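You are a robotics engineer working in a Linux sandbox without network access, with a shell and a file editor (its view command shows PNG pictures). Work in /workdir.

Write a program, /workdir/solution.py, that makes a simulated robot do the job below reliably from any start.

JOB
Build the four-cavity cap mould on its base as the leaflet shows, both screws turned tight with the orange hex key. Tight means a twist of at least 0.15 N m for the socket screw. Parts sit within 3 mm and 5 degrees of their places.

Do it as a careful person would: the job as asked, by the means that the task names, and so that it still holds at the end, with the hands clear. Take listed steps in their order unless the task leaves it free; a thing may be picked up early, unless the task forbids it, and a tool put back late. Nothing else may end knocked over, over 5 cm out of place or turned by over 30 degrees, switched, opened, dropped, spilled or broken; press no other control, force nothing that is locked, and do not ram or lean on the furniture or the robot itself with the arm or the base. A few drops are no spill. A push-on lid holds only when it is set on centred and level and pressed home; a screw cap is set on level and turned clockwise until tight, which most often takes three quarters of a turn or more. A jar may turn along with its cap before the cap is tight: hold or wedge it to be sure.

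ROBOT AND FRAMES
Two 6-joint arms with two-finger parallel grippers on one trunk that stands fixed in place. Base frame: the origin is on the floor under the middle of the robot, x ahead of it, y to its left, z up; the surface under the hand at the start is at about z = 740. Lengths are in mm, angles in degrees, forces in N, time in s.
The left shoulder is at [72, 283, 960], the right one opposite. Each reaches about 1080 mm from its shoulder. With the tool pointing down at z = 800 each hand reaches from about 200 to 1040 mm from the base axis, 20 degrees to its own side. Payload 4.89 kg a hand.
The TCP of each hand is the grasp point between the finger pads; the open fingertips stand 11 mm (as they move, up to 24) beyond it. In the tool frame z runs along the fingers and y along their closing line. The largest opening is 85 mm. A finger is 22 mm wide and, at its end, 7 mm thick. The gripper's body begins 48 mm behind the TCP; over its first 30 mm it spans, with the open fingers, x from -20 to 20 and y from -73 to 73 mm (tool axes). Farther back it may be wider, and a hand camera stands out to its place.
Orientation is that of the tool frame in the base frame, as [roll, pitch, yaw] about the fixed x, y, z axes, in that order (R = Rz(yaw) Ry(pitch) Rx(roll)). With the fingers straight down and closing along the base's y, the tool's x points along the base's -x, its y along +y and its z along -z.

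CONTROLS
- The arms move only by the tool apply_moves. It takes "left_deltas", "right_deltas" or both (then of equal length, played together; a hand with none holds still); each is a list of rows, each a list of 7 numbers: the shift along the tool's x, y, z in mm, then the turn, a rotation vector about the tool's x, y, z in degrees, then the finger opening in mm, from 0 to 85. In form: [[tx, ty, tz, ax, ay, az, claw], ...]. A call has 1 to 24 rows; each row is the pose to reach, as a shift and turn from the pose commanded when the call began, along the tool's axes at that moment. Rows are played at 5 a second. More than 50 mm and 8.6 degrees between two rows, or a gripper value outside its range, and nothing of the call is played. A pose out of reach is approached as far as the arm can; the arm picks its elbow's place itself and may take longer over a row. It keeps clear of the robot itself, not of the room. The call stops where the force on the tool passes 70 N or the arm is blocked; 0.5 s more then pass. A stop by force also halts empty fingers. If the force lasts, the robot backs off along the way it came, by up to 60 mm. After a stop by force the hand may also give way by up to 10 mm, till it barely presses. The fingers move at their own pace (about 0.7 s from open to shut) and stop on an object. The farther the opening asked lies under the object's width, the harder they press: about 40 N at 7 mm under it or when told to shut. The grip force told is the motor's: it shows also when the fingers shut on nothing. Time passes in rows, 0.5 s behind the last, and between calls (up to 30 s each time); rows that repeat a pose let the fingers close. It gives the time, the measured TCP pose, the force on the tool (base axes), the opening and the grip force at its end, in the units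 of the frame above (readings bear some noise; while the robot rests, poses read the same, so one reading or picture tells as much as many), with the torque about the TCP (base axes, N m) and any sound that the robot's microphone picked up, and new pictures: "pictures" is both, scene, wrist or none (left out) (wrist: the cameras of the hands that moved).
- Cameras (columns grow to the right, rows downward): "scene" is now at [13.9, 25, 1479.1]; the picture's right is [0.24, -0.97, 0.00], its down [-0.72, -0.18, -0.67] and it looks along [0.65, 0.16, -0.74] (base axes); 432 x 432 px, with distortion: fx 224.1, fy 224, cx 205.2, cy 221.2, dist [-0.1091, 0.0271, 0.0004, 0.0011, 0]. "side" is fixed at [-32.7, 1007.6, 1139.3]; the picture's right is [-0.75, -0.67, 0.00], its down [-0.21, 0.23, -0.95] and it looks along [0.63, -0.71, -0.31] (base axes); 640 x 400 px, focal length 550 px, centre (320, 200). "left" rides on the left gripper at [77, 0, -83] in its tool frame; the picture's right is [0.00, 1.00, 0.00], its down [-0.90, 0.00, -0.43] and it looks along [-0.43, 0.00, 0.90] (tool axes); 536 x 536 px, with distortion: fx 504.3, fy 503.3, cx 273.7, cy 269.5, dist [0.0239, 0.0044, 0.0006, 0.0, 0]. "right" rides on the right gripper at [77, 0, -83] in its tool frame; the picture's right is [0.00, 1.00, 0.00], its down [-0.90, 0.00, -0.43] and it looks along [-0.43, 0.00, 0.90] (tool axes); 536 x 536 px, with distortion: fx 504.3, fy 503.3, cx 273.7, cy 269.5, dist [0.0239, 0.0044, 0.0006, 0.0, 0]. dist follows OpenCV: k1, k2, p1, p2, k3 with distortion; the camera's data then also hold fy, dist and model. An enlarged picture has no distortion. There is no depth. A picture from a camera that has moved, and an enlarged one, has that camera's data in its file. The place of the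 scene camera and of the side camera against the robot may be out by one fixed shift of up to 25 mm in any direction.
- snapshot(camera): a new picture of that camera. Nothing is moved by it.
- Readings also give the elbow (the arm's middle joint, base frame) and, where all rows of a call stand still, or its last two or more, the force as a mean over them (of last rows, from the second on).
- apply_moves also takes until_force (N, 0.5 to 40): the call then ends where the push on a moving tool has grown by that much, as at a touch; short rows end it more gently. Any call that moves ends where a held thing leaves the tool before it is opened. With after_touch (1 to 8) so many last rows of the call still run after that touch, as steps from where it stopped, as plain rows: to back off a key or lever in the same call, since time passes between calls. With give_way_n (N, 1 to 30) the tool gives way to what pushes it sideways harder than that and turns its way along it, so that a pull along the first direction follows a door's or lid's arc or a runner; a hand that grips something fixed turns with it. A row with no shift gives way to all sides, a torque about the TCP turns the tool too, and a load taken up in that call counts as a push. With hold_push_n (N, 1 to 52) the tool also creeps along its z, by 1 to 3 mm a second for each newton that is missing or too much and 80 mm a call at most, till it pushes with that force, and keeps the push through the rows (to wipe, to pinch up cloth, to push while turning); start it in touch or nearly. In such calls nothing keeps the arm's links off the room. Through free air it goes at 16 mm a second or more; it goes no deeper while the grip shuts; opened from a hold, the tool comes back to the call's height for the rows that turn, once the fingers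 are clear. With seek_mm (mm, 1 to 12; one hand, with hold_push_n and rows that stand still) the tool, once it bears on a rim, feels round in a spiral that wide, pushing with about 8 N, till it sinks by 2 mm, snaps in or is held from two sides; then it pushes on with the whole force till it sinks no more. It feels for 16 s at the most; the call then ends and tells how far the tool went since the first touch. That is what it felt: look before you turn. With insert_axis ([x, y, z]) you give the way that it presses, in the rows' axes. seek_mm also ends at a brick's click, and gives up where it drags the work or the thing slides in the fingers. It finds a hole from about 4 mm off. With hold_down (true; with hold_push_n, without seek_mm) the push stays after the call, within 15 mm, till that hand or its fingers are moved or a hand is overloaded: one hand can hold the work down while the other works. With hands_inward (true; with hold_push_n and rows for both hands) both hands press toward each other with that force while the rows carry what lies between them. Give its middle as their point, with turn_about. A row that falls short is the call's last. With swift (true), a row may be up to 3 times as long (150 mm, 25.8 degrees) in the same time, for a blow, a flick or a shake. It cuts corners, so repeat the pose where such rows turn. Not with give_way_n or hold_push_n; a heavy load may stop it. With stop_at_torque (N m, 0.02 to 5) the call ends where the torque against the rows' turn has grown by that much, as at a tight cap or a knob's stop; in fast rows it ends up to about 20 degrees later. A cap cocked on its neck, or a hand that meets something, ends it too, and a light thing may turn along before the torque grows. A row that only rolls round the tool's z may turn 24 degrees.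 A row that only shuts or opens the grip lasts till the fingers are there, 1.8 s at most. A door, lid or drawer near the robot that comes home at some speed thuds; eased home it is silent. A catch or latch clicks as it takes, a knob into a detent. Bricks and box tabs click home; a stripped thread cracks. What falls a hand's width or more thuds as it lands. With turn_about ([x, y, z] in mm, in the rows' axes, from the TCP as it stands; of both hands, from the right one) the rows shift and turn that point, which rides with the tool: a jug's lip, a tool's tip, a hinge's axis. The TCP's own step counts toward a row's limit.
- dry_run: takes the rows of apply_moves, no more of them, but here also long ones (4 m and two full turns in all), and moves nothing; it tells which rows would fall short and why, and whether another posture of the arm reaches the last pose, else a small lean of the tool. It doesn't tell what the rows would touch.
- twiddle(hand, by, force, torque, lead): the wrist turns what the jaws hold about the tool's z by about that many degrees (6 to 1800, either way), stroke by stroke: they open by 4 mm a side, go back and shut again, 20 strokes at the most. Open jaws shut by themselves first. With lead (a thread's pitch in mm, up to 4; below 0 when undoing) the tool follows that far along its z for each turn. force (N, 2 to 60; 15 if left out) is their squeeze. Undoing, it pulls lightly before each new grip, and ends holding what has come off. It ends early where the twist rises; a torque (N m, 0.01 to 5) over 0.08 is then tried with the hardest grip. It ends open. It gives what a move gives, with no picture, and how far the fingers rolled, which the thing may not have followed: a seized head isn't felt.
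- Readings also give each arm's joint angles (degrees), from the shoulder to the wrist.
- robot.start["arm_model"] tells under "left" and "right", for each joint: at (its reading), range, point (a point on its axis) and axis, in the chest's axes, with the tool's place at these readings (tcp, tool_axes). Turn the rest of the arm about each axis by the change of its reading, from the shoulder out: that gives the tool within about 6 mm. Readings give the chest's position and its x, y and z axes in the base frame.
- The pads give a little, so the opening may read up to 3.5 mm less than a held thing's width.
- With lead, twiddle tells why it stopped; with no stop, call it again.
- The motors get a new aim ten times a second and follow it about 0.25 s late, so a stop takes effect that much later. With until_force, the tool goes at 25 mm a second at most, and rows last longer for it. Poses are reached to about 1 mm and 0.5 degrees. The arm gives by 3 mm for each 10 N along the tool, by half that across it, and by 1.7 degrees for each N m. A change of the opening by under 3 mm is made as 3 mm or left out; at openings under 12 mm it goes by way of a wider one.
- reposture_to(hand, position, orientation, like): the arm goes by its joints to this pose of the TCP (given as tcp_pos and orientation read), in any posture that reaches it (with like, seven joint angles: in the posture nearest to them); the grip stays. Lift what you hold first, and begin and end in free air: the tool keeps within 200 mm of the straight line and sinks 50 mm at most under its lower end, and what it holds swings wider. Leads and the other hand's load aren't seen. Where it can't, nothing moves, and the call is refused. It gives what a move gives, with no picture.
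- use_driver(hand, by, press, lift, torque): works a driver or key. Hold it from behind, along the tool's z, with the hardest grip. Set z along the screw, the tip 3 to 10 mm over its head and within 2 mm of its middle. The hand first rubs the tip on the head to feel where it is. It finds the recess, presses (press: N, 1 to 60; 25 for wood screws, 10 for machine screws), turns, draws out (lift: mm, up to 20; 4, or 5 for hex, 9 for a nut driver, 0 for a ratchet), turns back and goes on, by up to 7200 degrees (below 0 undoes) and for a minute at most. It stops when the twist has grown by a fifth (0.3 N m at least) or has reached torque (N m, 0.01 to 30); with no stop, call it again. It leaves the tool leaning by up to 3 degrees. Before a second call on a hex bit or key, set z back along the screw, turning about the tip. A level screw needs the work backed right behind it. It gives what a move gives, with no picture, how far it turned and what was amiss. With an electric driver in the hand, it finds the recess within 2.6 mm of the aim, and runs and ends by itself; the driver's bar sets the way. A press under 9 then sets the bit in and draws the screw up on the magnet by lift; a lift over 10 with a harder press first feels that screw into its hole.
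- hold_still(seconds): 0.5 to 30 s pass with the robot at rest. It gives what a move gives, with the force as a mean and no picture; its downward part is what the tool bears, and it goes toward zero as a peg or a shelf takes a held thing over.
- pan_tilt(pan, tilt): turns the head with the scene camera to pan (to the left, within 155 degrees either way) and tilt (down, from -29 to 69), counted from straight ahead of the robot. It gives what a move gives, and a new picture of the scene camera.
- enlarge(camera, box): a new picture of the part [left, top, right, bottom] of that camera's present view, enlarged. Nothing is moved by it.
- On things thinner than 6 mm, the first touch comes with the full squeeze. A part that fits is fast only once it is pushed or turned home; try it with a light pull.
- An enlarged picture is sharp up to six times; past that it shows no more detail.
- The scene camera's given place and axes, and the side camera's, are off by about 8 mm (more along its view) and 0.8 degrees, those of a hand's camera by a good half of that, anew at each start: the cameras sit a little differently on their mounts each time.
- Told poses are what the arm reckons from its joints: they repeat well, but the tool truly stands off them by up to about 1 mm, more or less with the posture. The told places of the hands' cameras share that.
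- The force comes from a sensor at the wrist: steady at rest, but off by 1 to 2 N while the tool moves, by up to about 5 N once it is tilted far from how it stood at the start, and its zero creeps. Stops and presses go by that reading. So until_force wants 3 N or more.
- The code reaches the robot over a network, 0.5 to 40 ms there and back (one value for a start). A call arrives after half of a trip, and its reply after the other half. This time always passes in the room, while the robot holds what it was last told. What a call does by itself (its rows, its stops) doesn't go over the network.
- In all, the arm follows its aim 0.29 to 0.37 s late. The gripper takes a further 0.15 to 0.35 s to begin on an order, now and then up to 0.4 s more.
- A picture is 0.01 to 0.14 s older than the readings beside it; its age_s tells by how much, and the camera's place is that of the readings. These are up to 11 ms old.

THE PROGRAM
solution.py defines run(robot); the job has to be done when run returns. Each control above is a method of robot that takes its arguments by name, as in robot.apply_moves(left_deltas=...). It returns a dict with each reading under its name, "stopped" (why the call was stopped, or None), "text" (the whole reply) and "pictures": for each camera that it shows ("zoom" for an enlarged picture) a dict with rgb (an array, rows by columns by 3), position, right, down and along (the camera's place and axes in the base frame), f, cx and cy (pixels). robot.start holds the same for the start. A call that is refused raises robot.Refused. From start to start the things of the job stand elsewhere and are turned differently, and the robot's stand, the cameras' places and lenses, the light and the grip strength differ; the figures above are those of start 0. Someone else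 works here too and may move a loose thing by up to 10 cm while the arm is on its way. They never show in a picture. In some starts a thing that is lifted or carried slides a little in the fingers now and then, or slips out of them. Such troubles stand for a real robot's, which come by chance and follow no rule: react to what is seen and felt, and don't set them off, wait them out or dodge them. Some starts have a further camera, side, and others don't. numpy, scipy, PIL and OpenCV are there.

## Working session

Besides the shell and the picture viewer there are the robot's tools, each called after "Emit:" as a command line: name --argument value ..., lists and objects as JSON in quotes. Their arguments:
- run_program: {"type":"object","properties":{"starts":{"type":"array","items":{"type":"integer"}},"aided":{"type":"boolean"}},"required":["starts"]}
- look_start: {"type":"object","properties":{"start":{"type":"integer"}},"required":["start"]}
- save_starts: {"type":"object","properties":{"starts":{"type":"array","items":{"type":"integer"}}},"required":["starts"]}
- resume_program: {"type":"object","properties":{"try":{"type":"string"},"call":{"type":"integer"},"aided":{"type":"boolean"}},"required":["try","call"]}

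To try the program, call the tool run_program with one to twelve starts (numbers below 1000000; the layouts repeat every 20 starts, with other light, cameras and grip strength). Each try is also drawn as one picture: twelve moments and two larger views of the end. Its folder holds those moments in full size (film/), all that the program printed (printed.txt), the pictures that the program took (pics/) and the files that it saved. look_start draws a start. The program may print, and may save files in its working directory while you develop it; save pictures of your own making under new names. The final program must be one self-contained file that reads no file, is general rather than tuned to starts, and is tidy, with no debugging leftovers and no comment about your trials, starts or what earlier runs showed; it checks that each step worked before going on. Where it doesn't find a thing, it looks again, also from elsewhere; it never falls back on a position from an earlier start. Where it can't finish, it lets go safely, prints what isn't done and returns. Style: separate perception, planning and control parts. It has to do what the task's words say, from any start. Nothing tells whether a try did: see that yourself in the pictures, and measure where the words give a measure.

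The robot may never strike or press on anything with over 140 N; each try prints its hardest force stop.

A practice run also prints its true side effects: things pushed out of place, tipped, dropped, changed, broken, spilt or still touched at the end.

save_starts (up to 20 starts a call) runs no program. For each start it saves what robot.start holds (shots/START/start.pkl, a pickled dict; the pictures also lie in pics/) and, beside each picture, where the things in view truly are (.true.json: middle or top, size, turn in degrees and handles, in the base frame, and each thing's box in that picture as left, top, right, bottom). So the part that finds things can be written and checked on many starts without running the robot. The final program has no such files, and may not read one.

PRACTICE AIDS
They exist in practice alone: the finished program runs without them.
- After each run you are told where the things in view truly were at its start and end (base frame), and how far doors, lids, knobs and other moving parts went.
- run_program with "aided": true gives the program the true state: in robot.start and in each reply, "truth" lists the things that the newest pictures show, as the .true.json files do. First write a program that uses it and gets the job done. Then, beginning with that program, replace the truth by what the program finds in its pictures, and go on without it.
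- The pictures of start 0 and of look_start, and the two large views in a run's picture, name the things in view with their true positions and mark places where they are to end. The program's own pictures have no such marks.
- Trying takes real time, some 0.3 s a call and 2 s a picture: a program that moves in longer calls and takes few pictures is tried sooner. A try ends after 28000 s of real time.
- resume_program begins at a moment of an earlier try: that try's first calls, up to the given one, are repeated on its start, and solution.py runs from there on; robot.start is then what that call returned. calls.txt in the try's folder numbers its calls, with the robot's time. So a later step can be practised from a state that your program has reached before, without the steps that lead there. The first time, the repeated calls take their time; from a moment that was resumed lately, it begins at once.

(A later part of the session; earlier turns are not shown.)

```bash
cd /workdir && ls && wc -l src/* && cat src/10_geometry.py src/20_kit.py src/25_hand.py
```

```text
__pycache__
build.py
cfg.json
dbg.py
dev.py
ed.py
holds.py
lg.sh
lib0.py
miss.py
mont.py
pics
runs
shots
sol.py
solution.py
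src
start0
sumry.sh
tmp
vis0.py
   112 src/10_geometry.py
   281 src/20_kit.py
    25 src/25_hand.py
   569 src/30_perception.py
   508 src/40_planning.py
   106 src/50_control.py
   582 src/60_skills.py
    47 src/70_job.py
  2230 total
"""Builds the four-cavity cap mould on its base, in the order of the leaflet.

Parts of this file: geometry, the kit, perception, planning, control, skills, the job.
Lengths are in mm and angles in degrees; a pose is a 4 x 4 matrix in the base frame.
"""
from contextlib import suppress
from copy import copy
from dataclasses import dataclass
from functools import cached_property, lru_cache, partial
from itertools import islice, permutations, product

import cv2
import numpy as np
from numpy.lib.stride_tricks import sliding_window_view
from scipy.optimize import least_squares
from scipy.spatial.transform import Rotation

# ======================================================================================
# Geometry
# ======================================================================================

UP = np.array([0.0, 0.0, 1.0])


def shift(x=0.0, y=0.0, z=0.0):
    pose = np.eye(4)
    pose[:3, 3] = x, y, z
    return pose


def turn(x=0.0, y=0.0, z=0.0):
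    """The pose turned by a rotation vector."""
    pose = np.eye(4)
    pose[:3, :3] = cv2.Rodrigues(np.radians([x, y, z]))[0]
    return pose


def motion(step):
    """The pose for six numbers: a shift and a rotation vector."""
    return shift(*step[:3]) @ turn(*step[3:])


def turn_of(pose):
    return Rotation.from_matrix(pose[:3, :3]).as_rotvec(degrees=True)


def step_of(pose):
    return np.r_[pose[:3, 3], turn_of(pose)]


def inverse(pose):
    return np.linalg.inv(pose)


def apply(pose, points):
    return np.asarray(points, float) @ pose[:3, :3].T + pose[:3, 3]


def length(vectors):
    return np.linalg.norm(vectors, axis=-1)


def unit(vectors):
    return vectors / np.maximum(length(vectors), 1e-9)[..., None]


def wrap(angle):
    return (angle + 180.0) % 360.0 - 180.0


def bearing(vector):
    return np.degrees(np.arctan2(vector[1], vector[0]))


def angle_between(a, b):
    return np.degrees(np.arctan2(length(np.cross(a, b)), a @ b))


def swing(a, b):
    """The shortest rotation vector that takes direction a to direction b."""
    return unit(np.cross(a, b)) * angle_between(a, b)


def distance_to_segment(points, start, end):
    along = np.clip((points - start) @ (end - start) / length(end - start) ** 2, 0, 1)
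    return length(points - start - along[..., None] * (end - start))


def level(position, yaw=0.0):
    return shift(*position) @ turn(z=yaw)


def raised(pose, height):
    return shift(z=height) @ pose


def tool_down(position, heading, tilt=0.0):
    """Fingers down, camera looking toward heading; a tilt of 25 makes it look straight down."""
    return level(position, heading) @ turn(y=180.0 + tilt)


def lean_and_heading(tool):
    """Splits a tool's orientation into its lean (a rotation vector) and its heading."""
    lean = swing(-UP, tool[:3, 2])
    return lean, bearing(-(turn(*-lean) @ tool)[:3, 0])


def apart(a, b):
    """The level distance between two poses."""
    return length(a[:2, 3] - b[:2, 3])


# ======================================================================================
# The kit: what its parts look like and where each belongs
# ======================================================================================

WOOD, STEEL, BRASS, BLUE, RED, BLACK = range(6)


def circle(radius, height, x=0.0):
    """An edge, like all edges an array of points, each with its direction: n x 2 x 3."""
    angles = np.linspace(0, 2 * np.pi, int(14 + 2 * radius), endpoint=False)
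    spokes = np.c_[np.cos(angles), np.sin(angles), 0 * angles]
    return np.stack([[x, 0, height] + radius * spokes, np.cross(UP, spokes)], axis=1)


def line(start, end):
    start, end = np.array(start, float), np.array(end, float)
    count = int(max(8, 2 + length(end - start) / 4))
    points = start + np.outer((np.arange(count) + 0.5) / count, end - start)
    return np.stack([points, np.tile(unit(end - start), (count, 1))], axis=1)


def flanks(start, end, radius, eye):
    """The two outlines of a rod, as the eye sees them."""
    axis = line(start, end)
    point, direction = axis[0]
    toward = eye - point - (eye - point) @ direction * direction
    near = min(1.0, radius / max(length(toward), 1e-9))
    aside = np.sqrt(1 - near**2) * np.cross(direction, unit(toward))
    return [axis + [radius * (near * unit(toward) + side * aside), np.zeros(3)] for side in (-1, 1)]


class Turned:
    """A round solid, given by the corners (radius, height) of its profile from the foot up."""

    def __init__(self, *profile):
        self.profile = np.array(profile, float)
        radius = self.profile[:, 0].max()
        self.bounds = np.array([[-radius, -radius, profile[0][1]], [radius, radius, profile[-1][1]]])

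    def distance(self, points):
        radii, heights = self.profile.T
        flat = np.stack([length(points[..., :2]), points[..., 2]], axis=-1)
        corners = np.vstack([[0, heights[0]], self.profile, [0, heights[-1]]])
        sides, offsets = np.diff(corners, axis=0), flat[..., None, :] - corners[:-1]
        along = np.clip((offsets * sides).sum(-1) / (sides**2).sum(-1), 0, 1)
        gap = length(offsets - along[..., None] * sides).min(-1)
        inside = flat[..., 0] < np.interp(flat[..., 1], heights, radii, left=-1, right=-1)
        return np.where(inside, -gap, gap)

    def edges(self, eye):
        edges = [circle(radius, height) for radius, height in self.profile]
        for (radius, low), (next_radius, high) in zip(self.profile, self.profile[1:]):
            if radius == next_radius:
                edges += flanks([0, 0, low], [0, 0, high], radius, eye)
        return edges


class HexRod:
    """A six-sided upright rod, one corner toward x."""

    def __init__(self, width, low, high):
        self.width, self.rise = width, (high - low) * UP
        self.corners = np.array([apply(turn(z=angle), [width / np.sqrt(3), 0, low]) for angle in range(0, 360, 60)])
        self.bounds = np.array([self.corners.min(0), self.corners.max(0) + self.rise])

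    def distance(self, points):
        aside = (points @ unit(np.cross(UP, self.corners)).T).max(-1) - self.width / 2
        return np.max([aside, self.bounds[0, 2] - points[..., 2], points[..., 2] - self.bounds[1, 2]], axis=0)

    def edges(self, eye):
        order = (self.corners @ np.cross(UP, eye)).argsort()
        return ([line(corner, corner + self.rise) for corner in self.corners[order[[0, -1]]]]
                + [line(*pair) for pair in zip(self.corners, np.roll(self.corners, 1, axis=0))])


class Block:
    """A box about the origin of its frame, its edges sharp or rounded."""

    def __init__(self, size, frame=None, rounding=0.0):
        self.frame = shift(z=size[2] / 2) if frame is None else frame
        self.half, self.rounding = np.array(size) / 2 - rounding, rounding
        corners = apply(self.frame, np.array(list(product((-0.5, 0.5), repeat=3))) * size)
        self.bounds = np.array([corners.min(0), corners.max(0)])

    def distance(self, points):
        beyond = np.abs(apply(inverse(self.frame), points)) - self.half
        return length(np.maximum(beyond, 0)) + np.minimum(beyond.max(-1), 0) - self.rounding

    def edges(self, eye):
        edges = []
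        for axis, a, b in product(range(3), (-1, 1), (-1, 1)):
            ends = apply(self.frame, np.roll([[-1, a, b], [1, a, b]], axis, axis=1) * self.half)
            edges += flanks(*ends, self.rounding, eye) if self.rounding else [line(*ends)]
        return edges


@dataclass(eq=False)
class Shape:
    """A kind of thing. Its origin is the middle of its foot and its length lies along x."""

    name: str
    colour: int
    solids: tuple
    holes: tuple = ()  # (x, radius) of each opening in the top face
    grip_width: float = 0.0
    grip_level: float = 0.0  # of the fingertips, above the foot
    countersink: float = 0.0  # how much wider the openings are in the bottom face

    def __post_init__(self):
        corners = np.vstack([solid.bounds for solid in self.solids])
        self.bounds = np.array([corners.min(0), corners.max(0)])
        self.radius, self.height = self.bounds[1, 1], self.bounds[1, 2]
        self.round = all(isinstance(solid, Turned) for solid in self.solids)
        self.reversible = self.round and np.ptp(self.solids[0].profile[:, 0]) < 1.5  # much alike either way up
        self.slender = self.height > 70  # so long that it would swing in the fingers if its foot were dragged
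        self.waist = (self.grip_level + self.height) / 2 * UP  # the middle of what the fingers hold

    def distance(self, points):
        return np.min([solid.distance(points) for solid in self.solids], axis=0)

    def edges(self, eye):
        rims = [circle(radius, self.height, x) if eye[2] > 0 else circle(radius + self.countersink, 0, x)
                for x, radius in self.holes]
        return np.vstack(rims + [edge for solid in self.solids for edge in solid.edges(eye)])

    def beyond_outline(self, flat):
        """How far points (x, y) lie outside the shape, seen from above."""
        if self.round:
            return length(flat) - self.radius
        return (np.abs(flat) - self.bounds[1, :2]).max(-1)

    def on_top_face(self, flat):
        inside = self.beyond_outline(flat) < -1.0
        for x, radius in self.holes:
            inside &= length(flat - [x, 0]) > radius
        return inside

    @cached_property
    def skin(self):
        """Points that outline the shape."""
        return self.edges(np.array([300, 0, 1000]))[:, 0]

    @cached_property
    def flesh(self):
        """Points that fill the shape."""
        points = np.array(list(product(*np.linspace(*self.bounds, 12).T)))
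        return points[(self.distance(points) < -0.8) & self.on_top_face(points[:, :2])]

    def resting(self, rotation):
        """The pose in which the shape, turned so, touches a floor, its middle over the origin."""
        pose = rotation @ shift(*-self.bounds.mean(0))
        return raised(pose, -apply(pose, self.skin)[:, 2].min())


@dataclass(eq=False)
class Thing:
    shape: Shape
    pose: np.ndarray

    @property
    def top(self):
        return apply(self.pose, [0, 0, self.shape.height])

    @property
    def middle(self):
        return apply(self.pose, self.shape.bounds.mean(0))

    @property
    def skin(self):
        return apply(self.pose, self.shape.skin)

    @property
    def tilt(self):
        return angle_between(self.pose[:3, 2], UP)

    @property
    def upright(self):
        return self.tilt < 30

    def overturned(self):
        return Thing(self.shape, self.pose @ shift(z=self.shape.height) @ turn(y=180))

    def distance(self, points, horizon):
        """The distance of points from the thing, worked out no farther than the horizon."""
        local = apply(inverse(self.pose), points)
        low, high = self.shape.bounds
        near = ((local > low - horizon) & (local < high + horizon)).all(-1)
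        gaps = np.full(near.shape, float(horizon))
        if near.any():
            gaps[near] = np.minimum(horizon, self.shape.distance(local[near]))
        return gaps


def moved(things, move):
    return [Thing(thing.shape, move @ thing.pose) for thing in things]


def move_things(things, move):
    for thing in things:
        thing.pose = move @ thing.pose


def ends_of(thing):
    return [thing.pose @ shift(x=x) for x in thing.shape.bounds[:, 0]]


def members(groups):
    return [thing for group in groups for thing in group]


def pairs(*holes):
    return tuple((side * x, radius) for x, radius in holes for side in (-1, 1))


def plate(name, colour, height, holes, grip_level=1.5):
    return Shape(name, colour, (Block((268, 56, height)),), holes, 56.0, grip_level)


def turned(name, colour, profile, bore, grip_width, grip_level):
    return Shape(name, colour, (Turned(*profile),), ((0, bore),) if bore else (), grip_width, grip_level, 0.9)


BASE = Shape("mould base", STEEL, (Block((300, 110, 25)),),
             pairs((21, 15.3), (63, 15.3), (92, 4.15), (117, 6.35)))
RETAINER = plate("core retainer plate", BLACK, 12, pairs((21, 12.85), (63, 12.85), (92, 4.15), (117, 6.35)))
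STRIPPER = plate("stripper plate", BLUE, 12, pairs((21, 16.75), (63, 16.75), (92, 7.5), (117, 6.15)))
CAVITY = plate("cavity plate", STEEL, 26, pairs((117, 9.75)) + ((0, 5.3),), grip_level=4.0)
PLATES = RETAINER, STRIPPER, CAVITY
CORE = turned("core", STEEL, [(15, 0.2), (15, 6), (12.2, 6), (12.2, 37), (11.75, 46.4), (10.2, 48)], 0, 24.6, 24)
SCREW = turned("socket screw", BLACK, [(3.8, 0.8), (3.8, 16), (6.35, 16), (6.35, 24)], 3.5, 13.0, 13.5)
PILLAR = turned("guide pillar", STEEL, [(4.8, 0), (6, 1.2), (6, 75.8), (4.8, 77)], 0, 12.0, 56)
RING = turned("stripper ring", BRASS, [(15.45, 0), (16.4, 1), (16.4, 11), (15.45, 12)], 12.75, 32.6, 1.5)
BUSH = turned("guide bush", BRASS, [(9.3, 0.3), (9.3, 22), (12.4, 22), (12.4, 31.2), (11.6, 32)], 6.35, 24.5, 19)
SPRUE = turned("sprue bush", STEEL, [(5, 0), (5, 12), (12, 12), (12, 24.8), (10.8, 26)], 2.0, 24.0, 14.5)
LOCATOR = turned("locating ring", RED, [(23.85, 0), (24.8, 1), (24.8, 11), (23.85, 12)], 12.3, 49.6, 1.5)
KEY_HEAD = 110 * UP  # the middle of the key's handle
KEY = Shape("hex key", BRASS, (HexRod(5.9, 0.7, 100), Block((72, 18, 20), shift(*KEY_HEAD), rounding=5)),
            grip_width=18.0, grip_level=92.5)
KEY_HANDLE = turned("handle of the key", BRASS, [(10, 0), (10, 72)], 0, 0, 0)
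KEY_TIP = Shape("tip of the key", BLACK, (HexRod(5.9, 0.7, 10),))
HOLDER = Shape("holder", STEEL, (Block((230, 50, 34)),), ((-95, 6.8), (-55, 6.8), (-18, 4.7), (18, 4.7), (97, 4.16)))
LEAFLET = Shape("leaflet", STEEL, (Block((419, 300, 2), turn(x=57.7) @ shift(y=150, z=-1)),))
PRINTED_RINGS = np.array([[-160, 27, 43], [-36, 37, 59], [128, 24, 38]])  # red, in the leaflet's lowest row
PARKED_ARM = Shape("upper arm of the resting side", STEEL, (Turned((75, -55), (75, 500)),))
SHELF = Shape("shelf that carries the arms", BLACK, (Block((316, 1100, 55)),))
WALL = Shape("wall behind the table", STEEL, (Block((1000, 4000, 4000), shift(x=500)),))

KEY_SLOT = level((97, 0, 5), 90)  # in the holder's frame
PLAY_IN_HOLDER = {PILLAR: [1, 1, 0, 4, 4, 0], KEY: [1, 1, 0, 7, 7, 8], SPRUE: [2, 2, 0, 0, 0, 0]}


def whole_kit():
    """All that stands on the table, in groups that stay together. The first of a group carries the rest."""
    holder = [Thing(HOLDER, np.eye(4)), Thing(PILLAR, shift(-95, 0, 5)), Thing(PILLAR, shift(-55, 0, 5)),
              Thing(SPRUE, shift(56, 0, 22)), Thing(KEY, KEY_SLOT)]
    singles = [LEAFLET, BASE, RETAINER, STRIPPER, CAVITY, LOCATOR] + 4 * [CORE, RING] + 2 * [BUSH, SCREW]
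    return [holder] + [[Thing(shape, np.eye(4))] for shape in singles]


@dataclass(frozen=True)
class Seat:
    """The place of one part in the mould."""

    shape: Shape
    x: float  # along the base, from its middle
    level: float  # of the part's foot, above the table
    lead: float  # how far above that level the part first meets the mould
    proud: float = 0.0  # how far above it the fingers run out of room and have to let go


CAVITY_XS, SCREW_XS, PILLAR_XS = (-63, -21, 21, 63), (-92, 92), (-117, 117)
BEFORE_TIGHTENING = ([Seat(CORE, x, 19, 6) for x in CAVITY_XS] + [Seat(RETAINER, 0, 25, 42)]
                     + [Seat(SCREW, x, 25, 12) for x in SCREW_XS])
AFTER_TIGHTENING = ([Seat(PILLAR, x, 5, 32) for x in PILLAR_XS] + [Seat(STRIPPER, 0, 37, 45)]
                    + [Seat(RING, x, 45, 22, 3) for x in CAVITY_XS] + [Seat(CAVITY, 0, 49, 33)]
                    + [Seat(BUSH, x, 53, 29, 3.5) for x in PILLAR_XS]
                    + [Seat(SPRUE, 0, 63, 12), Seat(LOCATOR, 0, 75, 14)])
SCREW_HEAD, SOCKET_DEPTH, SCREW_TRAVEL = 8.0, 5.3, 5.0
TIGHT_TORQUE = 0.15  # N m


# ======================================================================================
# The hand
# ======================================================================================

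WIDE_OPEN = 85.0
HAND_BODY = [[80, 0, -98, 28], [25, 0, -93, 20], [-25, 0, -93, 20], [-45, 0, -108, 26],  # balls: x, y, z, radius
             [0, -10, -110, 38], [0, 10, -110, 38], [0, 0, -150, 45], [0, 0, -195, 42], [0, 0, -242, 42]]
PALM = Block((40, 80, 100), shift(z=-98))
CAMERA = shift(77, 0, -83) @ turn(y=-25.5) @ turn(z=90)  # as designed, in the tool frame


def fingertips(opening):
    """How far the fingertips stand beyond the TCP."""
    return np.interp(opening, [25, 40, 56, 70, 85], [24.5, 22.6, 20, 17, 11])


def finger_sections(opening, side):
    """Cross-sections of one finger from its tip back, each as its corners in the tool frame."""
    tip, inner = fingertips(opening), opening / 2
    sections = [(tip, 11, inner + 7.5), (tip - 15, 11, inner + 12), (tip - 30, 11, inner + 18),
                (tip - 48, 18, inner + 33), (-50, 20, 72), (-78, 20, 72)]
    return np.array([[[x, side * y, z] for x in (-half, 0, half) for y in (inner, outer)]
                     for z, half, outer in sections])
```

```bash
cd /workdir && cat src/30_perception.py
```

```text
# ======================================================================================
# Perception
# ======================================================================================

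# log(red / green) and log(blue / green) of each colour, less those of the table's wood.
TINTS = np.array([[0, 0], [-0.25, 0.41], [0.25, -0.55], [-1.05, 1.1], [1.5, 0.3]], np.float32)
FAINT_EDGE = 0.07  # the contrast at which an edge counts half


def sample(image, pixels, interpolation=cv2.INTER_LINEAR):
    grid = np.clip(pixels, -1, 4096).astype(np.float32).reshape(len(pixels), -1, 2)
    values = cv2.remap(image, grid, None, interpolation, borderMode=cv2.BORDER_REPLICATE)
    return values.reshape(pixels.shape[:-1] + image.shape[2:])


def tones(rgb, blur, floor):
    """Brightness, redness and blueness of each pixel, on a log scale."""
    red, green, blue = cv2.split(np.log(cv2.GaussianBlur(rgb.astype(np.float32), (0, 0), blur) + floor))
    return cv2.merge([green, red - green, blue - green])


def told_pose(picture):
    pose = shift(*picture["position"])
    left, _, right = np.linalg.svd(np.c_[picture["right"], picture["down"], picture["along"]])
    pose[:3, :3] = left @ right
    return pose


class Camera:
    """A hand's camera: how it sits on its mount, and the tint in which it shows the table."""

    def __init__(self):
        self.mount, self.calibrated, self.wood = np.eye(4), False, None

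    def learn_wood(self, views):
        tints = np.vstack([tones(view.rgb, 1.0, 6)[::4, ::4, 1:].reshape(-1, 2) for view in views])
        warmth = tints[:, 0] - tints[:, 1]
        self.wood = np.median(tints[(warmth > 0.35) & (warmth < 1.0)], axis=0)


class View:
    """One picture of a hand's camera."""

    def __init__(self, picture, camera, opening):
        self.rgb, self.camera, self.opening = np.asarray(picture["rgb"], np.uint8), camera, opening
        self.told = told_pose(picture)
        self.tool = self.told @ inverse(CAMERA)
        self.focal = np.array([picture["f"], picture.get("fy", picture["f"])])
        self.centre = np.array([picture["cx"], picture["cy"]]) - 0.5
        self.distortion = picture.get("dist", np.zeros(5))
        self.size = np.array(self.rgb.shape[1::-1])
        self.heeded = np.ones(self.rgb.shape[:2], np.uint8)

    @property
    def pose(self):
        return self.told @ self.camera.mount

    @property
    def eye(self):
        return self.pose[:3, 3]

    def project(self, points):
        local = apply(inverse(self.pose), points)
        x, y = np.moveaxis(local[..., :2] / np.maximum(local[..., 2:], 1.0), -1, 0)
        k1, k2, p1, p2, k3 = self.distortion
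        square = np.minimum(x * x + y * y, 1.0)
        gain = 1 + square * (k1 + square * (k2 + square * k3)) + 2 * (p1 * y + p2 * x)
        return np.stack([x * gain + p2 * square, y * gain + p1 * square], -1) * self.focal + self.centre

    def pixel_size(self, point):
        return max(apply(inverse(self.pose), point)[2], 50.0) / self.focal[0]

    def frames(self, points):
        pixels = self.project(points)
        return ((pixels > 3) & (pixels < self.size - 4)).all(-1)

    def on_level(self, pixel, height):
        """The point at this height that a pixel shows."""
        ray = self.pose[:3, :3] @ np.r_[(pixel - self.centre) / self.focal, 1]
        return self.eye + ray * (self.eye[2] - height) / max(-ray[2], 0.4)

    @property
    def beside_fingers(self):
        mask = np.ones(self.rgb.shape[:2], np.uint8)
        margin = 3 if self.camera.calibrated else 40
        for side in (-1, 1):
            sections = self.project(apply(self.tool, finger_sections(self.opening, side)))
            for first, second in zip(sections, sections[1:]):
                hull = cv2.convexHull(np.vstack([first, second]).astype(np.int32))
                cv2.fillConvexPoly(mask, hull, 0)
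                cv2.polylines(mask, [hull], True, 0, margin)
        return mask

    def shows(self, points):
        """Which points lie in the picture and not behind the fingers."""
        return self.frames(points) & (sample(self.beside_fingers, self.project(points), cv2.INTER_NEAREST) > 0)

    @cached_property
    def colours(self):
        tone = tones(self.rgb, 0.7, 6)
        labels = length(tone[:, :, None, 1:] - self.camera.wood - TINTS).argmin(-1).astype(np.uint8)
        brightness = tone[..., 0]
        usual = np.median(brightness[labels == WOOD] if np.mean(labels == WOOD) > 0.05 else brightness)
        labels[(labels <= STEEL) & (brightness < usual - 0.95)] = BLACK
        return labels

    def colours_at(self, points):
        return sample(self.colours, self.project(points), cv2.INTER_NEAREST)


@lru_cache(maxsize=6)
def slopes(view, blur):
    """The picture's gradients, scaled so that a step reads as its contrast."""
    tone = tones(view.rgb, blur, 15) * np.float32([0.7, 1.2, 1.0])
    return [cv2.Sobel(tone, -1, dx, 1 - dx, scale=np.hypot(blur, 1.0) * 2.5 / 8) * view.heeded[..., None]
            for dx in (1, 0)]


def edge_contrast(view, pixels, normals, blur):
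    """The squared contrast across and along an edge that is thought to run through these pixels."""
    by_x, by_y = (sample(image, pixels) for image in slopes(view, blur))
    nx, ny = normals[..., :1].astype(np.float32), normals[..., 1:].astype(np.float32)
    return ((by_x * nx + by_y * ny) ** 2).sum(-1), ((by_x * ny - by_y * nx) ** 2).sum(-1)


def edge_likeness(across, along):
    return across / (across + 6 * along + FAINT_EDGE**2)


def edge_pixels(view, edges):
    pixels = view.project(edges[:, 0])
    directions = unit(view.project(edges[:, 0] + 0.1 * edges[:, 1]) - pixels)
    return pixels, directions[:, ::-1] * [1, -1]


def carried(edges, move):
    return np.stack([apply(move, edges[:, 0]), edges[:, 1] @ move[:3, :3].T], axis=1)


def unhidden(points, eye, things):
    """Which points have none of the things between them and the eye."""
    reaches = np.cumsum(np.minimum(0.6 * 1.25 ** np.arange(36), 5.0))
    rays = points[:, None] + unit(eye - points)[:, None] * reaches[:, None]
    free = np.ones(len(points), bool)
    for thing in things:
        free[free] = (thing.distance(rays[free], 0.0) > -0.12).all(1)
    return free


def visible_edges(view, things, others=(), held=False):
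    edges = np.vstack([carried(thing.shape.edges(apply(inverse(thing.pose), view.eye)), thing.pose)
                       for thing in things])
    edges = edges[view.frames(edges[:, 0]) if held else view.shows(edges[:, 0])]
    return edges[unhidden(edges[:, 0], view.eye, [*things, *others])]


def match_edges(view, edges, band):
    """For each model edge point: the nearest picture edge within a band, its normal, a weight."""
    pixels, normals = edge_pixels(view, edges)
    offsets = np.arange(-np.ceil(2 * band), np.ceil(2 * band) + 1) / 2
    across, along = edge_contrast(view, pixels[:, None] + offsets[:, None] * normals[:, None], normals[:, None], 0.8)
    before, here, after = across[:, :-2], across[:, 1:-1], across[:, 2:]
    merit = edge_likeness(here, along[:, 1:-1]) * ((here >= before) & (here > after))
    best = np.arange(len(edges)), (merit * here**0.1 * np.exp(-((offsets[1:-1] / band) ** 2))).argmax(1)
    peak = (before[best] - after[best]) / np.minimum(before[best] - 2 * here[best] + after[best], -1e-9)
    found = offsets[1:-1][best[1]] + np.clip(peak, -1, 1) / 4
    return pixels + found[:, None] * normals, normals, merit[best] ** 2


@dataclass
class Fit:
    """A rigid move that lays the model on the picture, and the share of its edges found there."""

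    move: np.ndarray
    support: float = 0.0
    count: int = 0


class Locator:
    """Finds things that stay together in some views, within a leeway about the axes of a pivot."""

    def __init__(self, views, things, pivot, leeway, others=(), held=False, grain=0.8):
        self.views, self.things, self.others, self.held = views, things, others, held
        self.pivot, self.leeway = pivot, np.array(leeway, float)
        self.pixel = np.mean([view.pixel_size(pivot[:3, 3]) for view in views])
        self.grain = max(grain, 1.5 * self.pixel, self.leeway[:3].max() / 9)

    def best(self):
        fits = [(self.refined(step), step) for step in [np.zeros(6), *self.likely_steps()]]
        return max(fits, key=lambda pair: pair[0].support - 0.01 * pair[1].any())[0]

    def move(self, step):
        return self.pivot @ motion(step) @ inverse(self.pivot)

    def outlines(self, step):
        """Each view with the edges that it would show after a step, given as they lie before it."""
        things = moved(self.things, self.move(step))
        shown = {view: visible_edges(view, things, self.others, self.held) for view in self.views}
        return {view: carried(edges, inverse(self.move(step))) for view, edges in shown.items() if len(edges) >= 12}

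    def pixels(self, outlines, step):
        return np.vstack([view.project(apply(self.move(step), edges[:, 0])) for view, edges in outlines.items()])

    def likeness(self, outlines, step, shifts, blur, most):
        """For each further shift after a step, the share of the edges that the views show."""
        parts = []
        for view, edges in outlines.items():
            edges = carried(edges[:: 1 + len(edges) // most], self.move(step))
            pixels = view.project(edges[:, 0] + (shifts @ self.pivot[:3, :3].T)[:, None])
            parts.append(edge_likeness(*edge_contrast(view, pixels, edge_pixels(view, edges)[1], round(max(0.8, blur), 1))))
        return np.hstack(parts).mean(1)

    def grids(self, outlines):
        """The shifts and the turns to try: each axis spaced by what it alone changes in the pictures."""
        axes, pixels = np.flatnonzero(self.leeway > 0.5), self.pixels(outlines, np.zeros(6))
        flows = [(self.pixels(outlines, np.eye(6)[axis]) - pixels).ravel() for axis in axes]
        own_flows = np.abs(np.diag(np.linalg.qr(np.transpose(flows), mode="r"))) / np.sqrt(len(pixels))
        values = [[0.0]] * 6
        for axis, flow in zip(axes, own_flows):
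            spacing = min(8.0, self.grain / self.pixel / max(flow, 1e-6))
            count = np.round(self.leeway[axis] / spacing - 0.2)
            values[axis] = np.arange(-count, count + 1) * spacing
        return np.array(list(product(*values[:3]))), np.array(list(product(*values[3:])))

    def likely_steps(self, wanted=4):
        """Tries a grid of shifts and turns against the blurred pictures."""
        if not (unturned := self.outlines(np.zeros(6))):
            return []
        (shifts, rotations), ranked = self.grids(unturned), []
        for rotation in rotations:
            step = np.r_[0, 0, 0, rotation]
            if outlines := self.outlines(step) if length(rotation) > 6 else unturned:
                scores = self.likeness(outlines, step, shifts, 0.45 * self.grain / self.pixel, 200)
                for _ in range(2):
                    top = scores.argmax()
                    ranked.append((scores[top], np.r_[shifts[top], rotation]))
                    scores[length(shifts - shifts[top]) < 2.1 * self.grain] = 0
        return [step for score, step in sorted(ranked, key=lambda pair: -pair[0])[:wanted] if score and step.any()]

    def refined(self, step, bands=(1.5, 1.2, 0.9, 0.7, 0.7)):
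        """Draws the model onto the nearest edges in ever narrower bands, by robust least squares."""
        if not (outlines := self.outlines(step)):
            return Fit(np.eye(4))
        noise = np.hypot(0.3, 0.15 / self.pixel)
        stiffness = np.diag(np.maximum(self.leeway / 2, 1e-4) ** -2)
        for band in np.maximum(np.array(bands) * self.grain / self.pixel, 2.0):
            matches = [match_edges(view, carried(edges, self.move(step)), band) for view, edges in outlines.items()]
            targets, normals, weights = map(np.concatenate, zip(*matches))

            def misses(trial):
                return ((self.pixels(outlines, trial) - targets) * normals).sum(1)

            miss = misses(step)
            slope = np.array([misses(step + 0.01 * axis) - miss for axis in np.eye(6)]).T / 0.01
            for _ in range(3):
                trust = weights / (1 + (miss / max(1.2, band / 3)) ** 2) * 30 / len(miss) / noise**2
                change = np.linalg.solve(slope.T * trust @ slope + stiffness, -slope.T * trust @ miss - stiffness @ step)
                step, miss = step + change, miss + slope @ change
        support, = self.likeness(outlines, step, np.zeros((1, 3)), 0.2 / self.pixel, 2000)
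        return Fit(self.move(step), float(support), len(miss))


def colour_share(view, thing, colour):
    """How much of a thing shows a colour; of one that stands, how much of its top face."""
    shape = thing.shape
    flat = np.array(list(product(*np.linspace(*shape.bounds[:, :2], 25).T, [shape.height])))
    points = apply(thing.pose, flat[shape.on_top_face(flat[:, :2])] if thing.upright else shape.flesh)
    points = points[view.shows(points)]
    return np.mean(view.colours_at(points) == colour) if len(points) else 0.0


class Plan:
    """The views laid together on one level plane, as seen from straight above."""

    def __init__(self, views, height, cell):
        reached = [view.on_level(view.size * corner, height)[:2] for view in views for corner in product((0, 1), repeat=2)]
        low, high = np.min(reached, axis=0), np.max(reached, axis=0)
        xs, ys = np.meshgrid(np.arange(low[0], high[0], cell), np.arange(low[1], high[1], cell))
        self.points = np.dstack([xs, ys, np.full(xs.shape, height)])
        self.layers = [np.where(view.shows(self.points), view.colours_at(self.points), 255) for view in views]
        self.covers = np.sum([layer != 255 for layer in self.layers], axis=0)

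    def share(self, colour):
        votes = np.sum([layer == colour for layer in self.layers], axis=0)
        return (votes / np.maximum(self.covers, 1)).astype(np.float32)


def colour_patches(views, shape, table, wanted):
    """Poses at which a patch of the shape's colour has about the outline of its top."""
    cell = 1.5 if shape.round else 4.0
    plan = Plan(views, table + shape.height, cell)
    own, seen = plan.share(shape.colour), (plan.covers > 0).astype(np.float32)
    steps = np.arange(-(half := int((length(shape.bounds[1, :2]) + 20) / cell)), half + 1) * cell
    best, best_yaw = np.zeros_like(own), np.zeros_like(own)

    def mean(image, region):
        return cv2.filter2D(image, -1, np.float32(region / region.sum()), borderType=cv2.BORDER_CONSTANT)

    for yaw in [0] if shape.round else range(0, 180, 3):
        flat = np.dstack(np.meshgrid(steps, steps)) @ turn(z=yaw)[:2, :2]
        face, beyond = shape.on_top_face(flat), shape.beyond_outline(flat)
        around = (beyond > 1.5 * cell) & (beyond < 4.5 * cell)
        score = mean(own, face) / np.maximum(mean(seen, face), 0.7)
        score *= mean(seen - own, around) / np.maximum(mean(seen, around), 0.7)
        best_yaw[score > best] = yaw
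        best = np.maximum(best, score)
    poses = []
    while len(poses) < wanted and best.max() > 0.3:
        top = np.unravel_index(best.argmax(), best.shape)
        poses.append(level([*plan.points[top][:2], table], best_yaw[top]))
        best[length(plan.points - plan.points[top]) < max(14.0, 0.3 * shape.bounds[1, 0])] = 0
    return poses


def on_table(view, things, reach, others=()):
    """Fits things that rest together at a known height. An uncalibrated camera needs more leeway."""
    first, slack = things[0], 0.0 if view.camera.calibrated else 1.0
    yaw = reach / 4 if not first.shape.round else 3 * reach * abs(np.sin(np.radians(first.tilt)))
    pivot = first.pose if first.upright else level(first.middle)
    return Locator([view], things, pivot, [reach, reach, 18 * slack, slack / 2, slack / 2, yaw], others).best()


def vanished(views, thing, others):
    """Whether the views show the place of a thing, but not the thing."""
    fits = [on_table(view, [thing], 2.0, others) for view in views if view.shows(thing.middle[None])[0]]
    counts = [fit.count * (fit.count >= 25) for fit in fits]
    return sum(counts) >= 60 and np.average([fit.support for fit in fits], weights=counts) < 0.25


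def wood_share(view, thing):
    """How much of the table just around a standing thing shows as bare wood."""
    low, high = thing.shape.bounds[:, :2]
    flat = np.array(list(product(*np.linspace(low - 14, high + 14, 12).T)))
    rim = flat[np.maximum(low - flat, flat - high).max(1) > 13]
    points = apply(thing.pose, np.c_[rim, np.zeros(len(rim))])
    points = points[view.shows(points)]
    return np.mean(view.colours_at(points) == WOOD) if len(points) else 0.0


def sighting(views, things, others=()):
    """Checks a supposed group of standing things. Gives a merit, and its first thing where the views show it."""
    counts, merits, found = [], [], []
    for view in views:
        fit = on_table(view, things, 12.0, others)
        if fit.count >= 25:
            first = moved(things, fit.move)[0]
            ray = first.top - view.eye
            foot = first.pose[:3, 3] + ray * (things[0].top - first.top)[2] / ray[2]
            colour = 1.0 if first.shape is LEAFLET else colour_share(view, first, first.shape.colour)
            counts.append(fit.count)
            merits.append(fit.support * min(1.0, colour / 0.5) * min(1.0, wood_share(view, first) / 0.35))
            found.append(Thing(first.shape, level(foot, bearing(first.pose[:2, 0]))))
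    if not found:
        return 0.0, things[0]
    return np.average(merits, weights=counts), found[np.argmax(np.multiply(counts, merits))]


def leaflet_poses(views, table):
    """Poses at which red spots lie as the rings printed on the leaflet do."""
    plan = Plan(views, table + PRINTED_RINGS[:, 2].mean(), 2.0)
    count, labels = cv2.connectedComponents(cv2.dilate(np.uint8(plan.share(RED) > 0), np.ones((3, 3))))
    spots = np.array([plan.points[labels == label].mean(0) for label in range(1, count)])
    rings, poses = PRINTED_RINGS * [1, 1, 0], []
    for first, last in permutations(spots, 2):
        pose = level([*first[:2], table], bearing(last - first) - bearing(rings[2] - rings[0])) @ shift(*-rings[0])
        if all(length((spots - ring)[:, :2]).min() < 22 for ring in apply(pose, rings)):
            poses.append(pose)
    return poses


def large_candidates(views, group, table):
    shape, own = group[0].shape, moved(group, inverse(group[0].pose))
    if shape is LEAFLET:
        poses = leaflet_poses(views, table)
    else:
        markers = {shape, *[thing.shape for thing in group if thing.shape.holes and not thing.shape.round][-1:]}
        poses = [pose @ turn(z=yaw) for marker in markers for pose in colour_patches(views, marker, table, 4)
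                 for yaw in ((0, 180) if len(group) > 1 else (0,))]
    return [sighting(views, moved(own, pose)) for pose in poses]


def small_candidates(view, shape, table, others):
    trials = [Thing(shape, pose) for pose in colour_patches([view], shape, table, 10)]
    sightings = [sighting([view], [trial], others) for trial in trials
                 if not any(overlap(trial, other) for other in others)]
    return [(merit - 0.15, thing) for merit, thing in sightings]


def overlap(a, b):
    """Whether two supposed things claim the same spot of the table."""
    def within(first, second):
        low, high = second.shape.bounds
        spot = apply(inverse(second.pose), [*first.middle[:2], second.middle[2]])
        return ((spot > low) & (spot < high)).all()

    return within(a, b) or within(b, a) or length((a.middle - b.middle)[:2]) < 17


def discover(views, lost, table, known):
    """Looks for the lost groups standing on the table. Gives those that it finds, moved to where they are."""
    found = []
    for small in (False, True):
        candidates = []
        for shape, group in {group[0].shape: group for group in lost if group[0].shape.round == small}.items():
            if small:
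                candidates += members(small_candidates(view, shape, table, known + members(found)) for view in views)
            else:
                candidates += large_candidates(views, group, table)
        for merit, first in sorted(candidates, key=lambda entry: -entry[0]):
            wanted = [group for group in lost if group[0].shape is first.shape and group not in found]
            taken = any(overlap(first, other) for other in known + members(found))
            if wanted and merit > 0.4 and not taken:
                move_things(wanted[0], first.pose @ inverse(wanted[0][0].pose))
                found.append(wanted[0])
    return found


def silhouettes(view, things):
    mask = np.zeros(view.rgb.shape[:2], np.uint8)
    for thing in things:
        for solid in thing.shape.solids:
            pixels = view.project(apply(thing.pose, np.vstack(solid.edges(1000 * UP))[:, 0]))
            cv2.fillConvexPoly(mask, cv2.convexHull(np.clip(pixels, -9999, 9999).astype(np.int32)), 1)
    return cv2.dilate(mask, np.ones((9, 9))) > 0


def blind_to(view, things):
    """A copy of the view in which soft shadows and the edges of the things and of the fingers do not count."""
    blind = copy(view)
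    fine, broad = (length(np.dstack(slopes(view, blur))) for blur in (0.8, 3.0))
    blind.heeded = view.beside_fingers & (fine > 0.55 * broad)
    for point, direction in visible_edges(view, things):
        start, end = view.project(point + np.outer((-2.5, 2.5), direction)).round().astype(int).tolist()
        cv2.line(blind.heeded, start, end, 0, 4)
    return blind


def edge_maps(view, directions=12):
    """For edges of each direction, how much every pixel looks like one."""
    pixels = np.dstack(np.meshgrid(*map(np.arange, view.size)))
    normals = [turn(z=angle)[:2, 0] for angle in np.arange(directions) * 180 / directions]
    return np.array([edge_likeness(*edge_contrast(view, pixels, normal, 1.0)) ** 2 for normal in normals])


def every_way_up(shape, spot):
    """Poses of a round shape, its middle at a spot and its axis in all directions."""
    spacing = np.clip(330 / np.hypot(shape.radius, shape.height / 2), 9, 18)
    return [level(spot, yaw) @ turn(y=tilt) @ shift(z=-shape.height / 2)
            for tilt in np.linspace(0, 180, 2 * int(90 / spacing) + 1) if tilt < 91 or not shape.reversible
            for yaw in np.linspace(0, 360, int(1.01 + 360 * np.sin(np.radians(tilt)) / spacing), endpoint=False)]


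def freely_fitted(views, thing, others):
    """Draws a thing onto the edges of several views, free to shift and lean. Gives the fit and the moved thing."""
    for bands in ((4, 3, 2, 1.5), (1.5, 1, 0.7)):
        pivot, leeway = thing.pose @ shift(*thing.shape.bounds.mean(0)), [8, 8, 8, 25, 25, 0 if thing.shape.round else 25]
        fit = Locator(views, [thing], pivot, leeway, others).refined(np.zeros(6), bands)
        thing, = moved([thing], fit.move)
    return fit, thing


class Search:
    """Looks for a stray thing, lying anyhow, among the edges that no known thing accounts for."""

    def __init__(self, views, known, table):
        self.views, self.known, self.table = [blind_to(view, known) for view in views], known, table
        self.maps = {view: edge_maps(view) for view in self.views}

    def suspect_spots(self, shape, allowed, wanted):
        """The allowed points at which the views agree on stray edges beside the shape's colour."""
        alike = [thing for thing in self.known if thing.shape is LEAFLET
                 or thing.shape.colour == shape.colour and (thing.shape.round or thing.shape is KEY)]
        floor = Plan(self.views, self.table, 4.0).points
        points = np.vstack([floor + height * UP for height in np.arange(8, max(95, shape.height + 50), 10)])
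        logs, covers = np.zeros((2, *points.shape[:2]))
        for view, maps in self.maps.items():
            coloured = cv2.dilate(np.uint8(view.colours == shape.colour), np.ones((7, 7)))
            edges = maps.reshape(2, 2, -1, *maps.shape[1:]).max(2) * coloured * ~silhouettes(view, alike)
            spread = np.array([[cv2.GaussianBlur(one, (0, 0), 12) for one in half] for half in edges])
            crossing = np.sqrt(spread.prod(0)).sum(0)
            shown = view.shows(points)
            logs += shown * np.log(0.003 + sample(crossing, view.project(points)))
            covers += shown
        scores = np.exp((logs - 2.4) / (covers + 0.4)) * allowed(points) * (1 - (points[..., 2] - self.table) / 400)
        spots = []
        while len(spots) < wanted and scores.max() > 0.008:
            spots.append(points[np.unravel_index(scores.argmax(), scores.shape)])
            scores[length((points - spots[-1])[..., :2]) < 40] = 0
        return spots

    def slide(self, shape, poses, spot, wanted):
        """Shifts each trial pose to where it suits the views best. Gives the best few that differ."""
        steps = 2.0 * np.arange(-(count := min(22, 8 + shape.height // 4)), count + 1)
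        shifts, lookups, ranked = np.array(list(product(steps, steps, range(-16, 17, 2)))), {}, []
        for view, maps in self.maps.items():
            flows = np.round((view.project(spot + shifts) - view.project(spot)) / 2).astype(int)
            reach = np.abs(flows).max()
            coarse = [np.pad(cv2.GaussianBlur(cv2.dilate(one, np.ones((3, 3))), (0, 0), 2)[::2, ::2], reach) for one in maps]
            lookups[view] = sliding_window_view(np.array(coarse), [2 * reach + 1] * 2, (1, 2)), (flows + reach).T
        for pose in poses:
            total, count = np.zeros(len(shifts)), 50
            for view, (windows, (columns, rows)) in lookups.items():
                pixels, normals = edge_pixels(view, visible_edges(view, [Thing(shape, pose)]))
                directions = np.round(bearing(normals.T) / 180 * len(windows)).astype(int) % len(windows)
                x, y = np.round(pixels / 2).astype(int).T
                total, count = total + windows[directions, y, x].sum(0)[rows, columns], count + len(pixels)
            ranked.append((total.max() / count, shift(*shifts[total.argmax()]) @ pose))
        best = []
        for score, pose in sorted(ranked, key=lambda pair: -pair[0]):
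            if len(best) < wanted and all(length(apply(pose, shape.bounds) - apply(other, shape.bounds)).max() > 9 for other in best):
                best.append(pose)
        return best

    def judged(self, thing):
        """Refines a supposed thing. Gives a merit, and the thing where the views show it."""
        fit, thing = freely_fitted(self.views, thing, self.known)
        enough = max(len(thing.shape.skin) * 0.6, sum(len(visible_edges(view, [thing])) for view in self.views) * 0.6)
        colour = max(colour_share(view, thing, thing.shape.colour) for view in self.views)
        sound = fit.count > 60 and thing.skin[:, 2].min() > self.table - 5
        return sound * fit.support * min(1.0, fit.count / enough) * min(1.0, colour / 0.4), thing

    def candidates(self, shape, spot):
        if shape.round:
            trials = every_way_up(shape, spot)
            trials += [raised(trials[end], height) for end in (0, -1) for height in (-25, 25, 45)]
        elif shape is KEY:
            trials = [handle @ shift(z=KEY_HANDLE.height / 2) @ turn(y=90) @ turn(x=roll) @ turn(y=skew) @ shift(*-KEY_HEAD)
                      for handle in self.slide(KEY_HANDLE, every_way_up(KEY_HANDLE, spot), spot, 1)
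                      for roll in range(0, 360, 6) for skew in (-4, 0, 4)]
        else:
            seeds = members(colour_patches(self.views, shape, self.table + height, 1) for height in (5, 30, 55))
            trials = [seed @ turn(y=pitch) @ turn(x=roll)
                      for seed in seeds for pitch in range(-15, 16, 5) for roll in range(-36, 37, 12)]
        return [self.judged(Thing(shape, pose)) for pose in self.slide(shape, trials, spot, 8)]


def calibrate(camera, views, things):
    """Finds how the camera sits on its mount, so that all views agree on where the things are.

    Gives the move that brings each thing to its place; all share one rise, that of the table.
    """
    def moves(values):
        return [thing.pose @ level([x, y, values[6]], yaw) @ inverse(thing.pose)
                for thing, (x, y, yaw) in zip(things, values[7:].reshape(-1, 3))]

    def misses(values):
        camera.mount, placed = motion(values[:6]), moves(values)
        return np.concatenate([values / spread] + [
            weights * ((view.project(apply(placed[index], points)) - targets) * normals).sum(1)
            for view, index, points, targets, normals, weights in matches])

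    spread = np.r_[[30.0] * 3, [3.0] * 3, 3.0, np.ravel([[60, 60, 0.01 if t.shape.round else 10] for t in things])]
    values = np.zeros(len(spread))
    for reach in (14.0, 2.0):
        matches = []
        placed = [Thing(thing.shape, move @ thing.pose) for thing, move in zip(things, moves(values))]
        for view, (index, thing) in product(views, enumerate(placed)):
            others = [other for other in placed if other is not thing]
            fit = on_table(view, [thing], reach, others)
            if fit.count >= 40 and fit.support > 0.4:
                edges = visible_edges(view, moved([thing], fit.move), others)
                targets, normals, weights = match_edges(view, edges, 2.5)
                points = apply(things[index].pose @ inverse(fit.move @ thing.pose), edges[:, 0])
                matches.append((view, index, points, targets, normals, np.sqrt(weights * 50 / len(edges))))
        values = least_squares(misses, values, loss="soft_l1", f_scale=0.3, x_scale="jac", max_nfev=15).x
        camera.mount, camera.calibrated = motion(values[:6]), True
    return moves(values)
```

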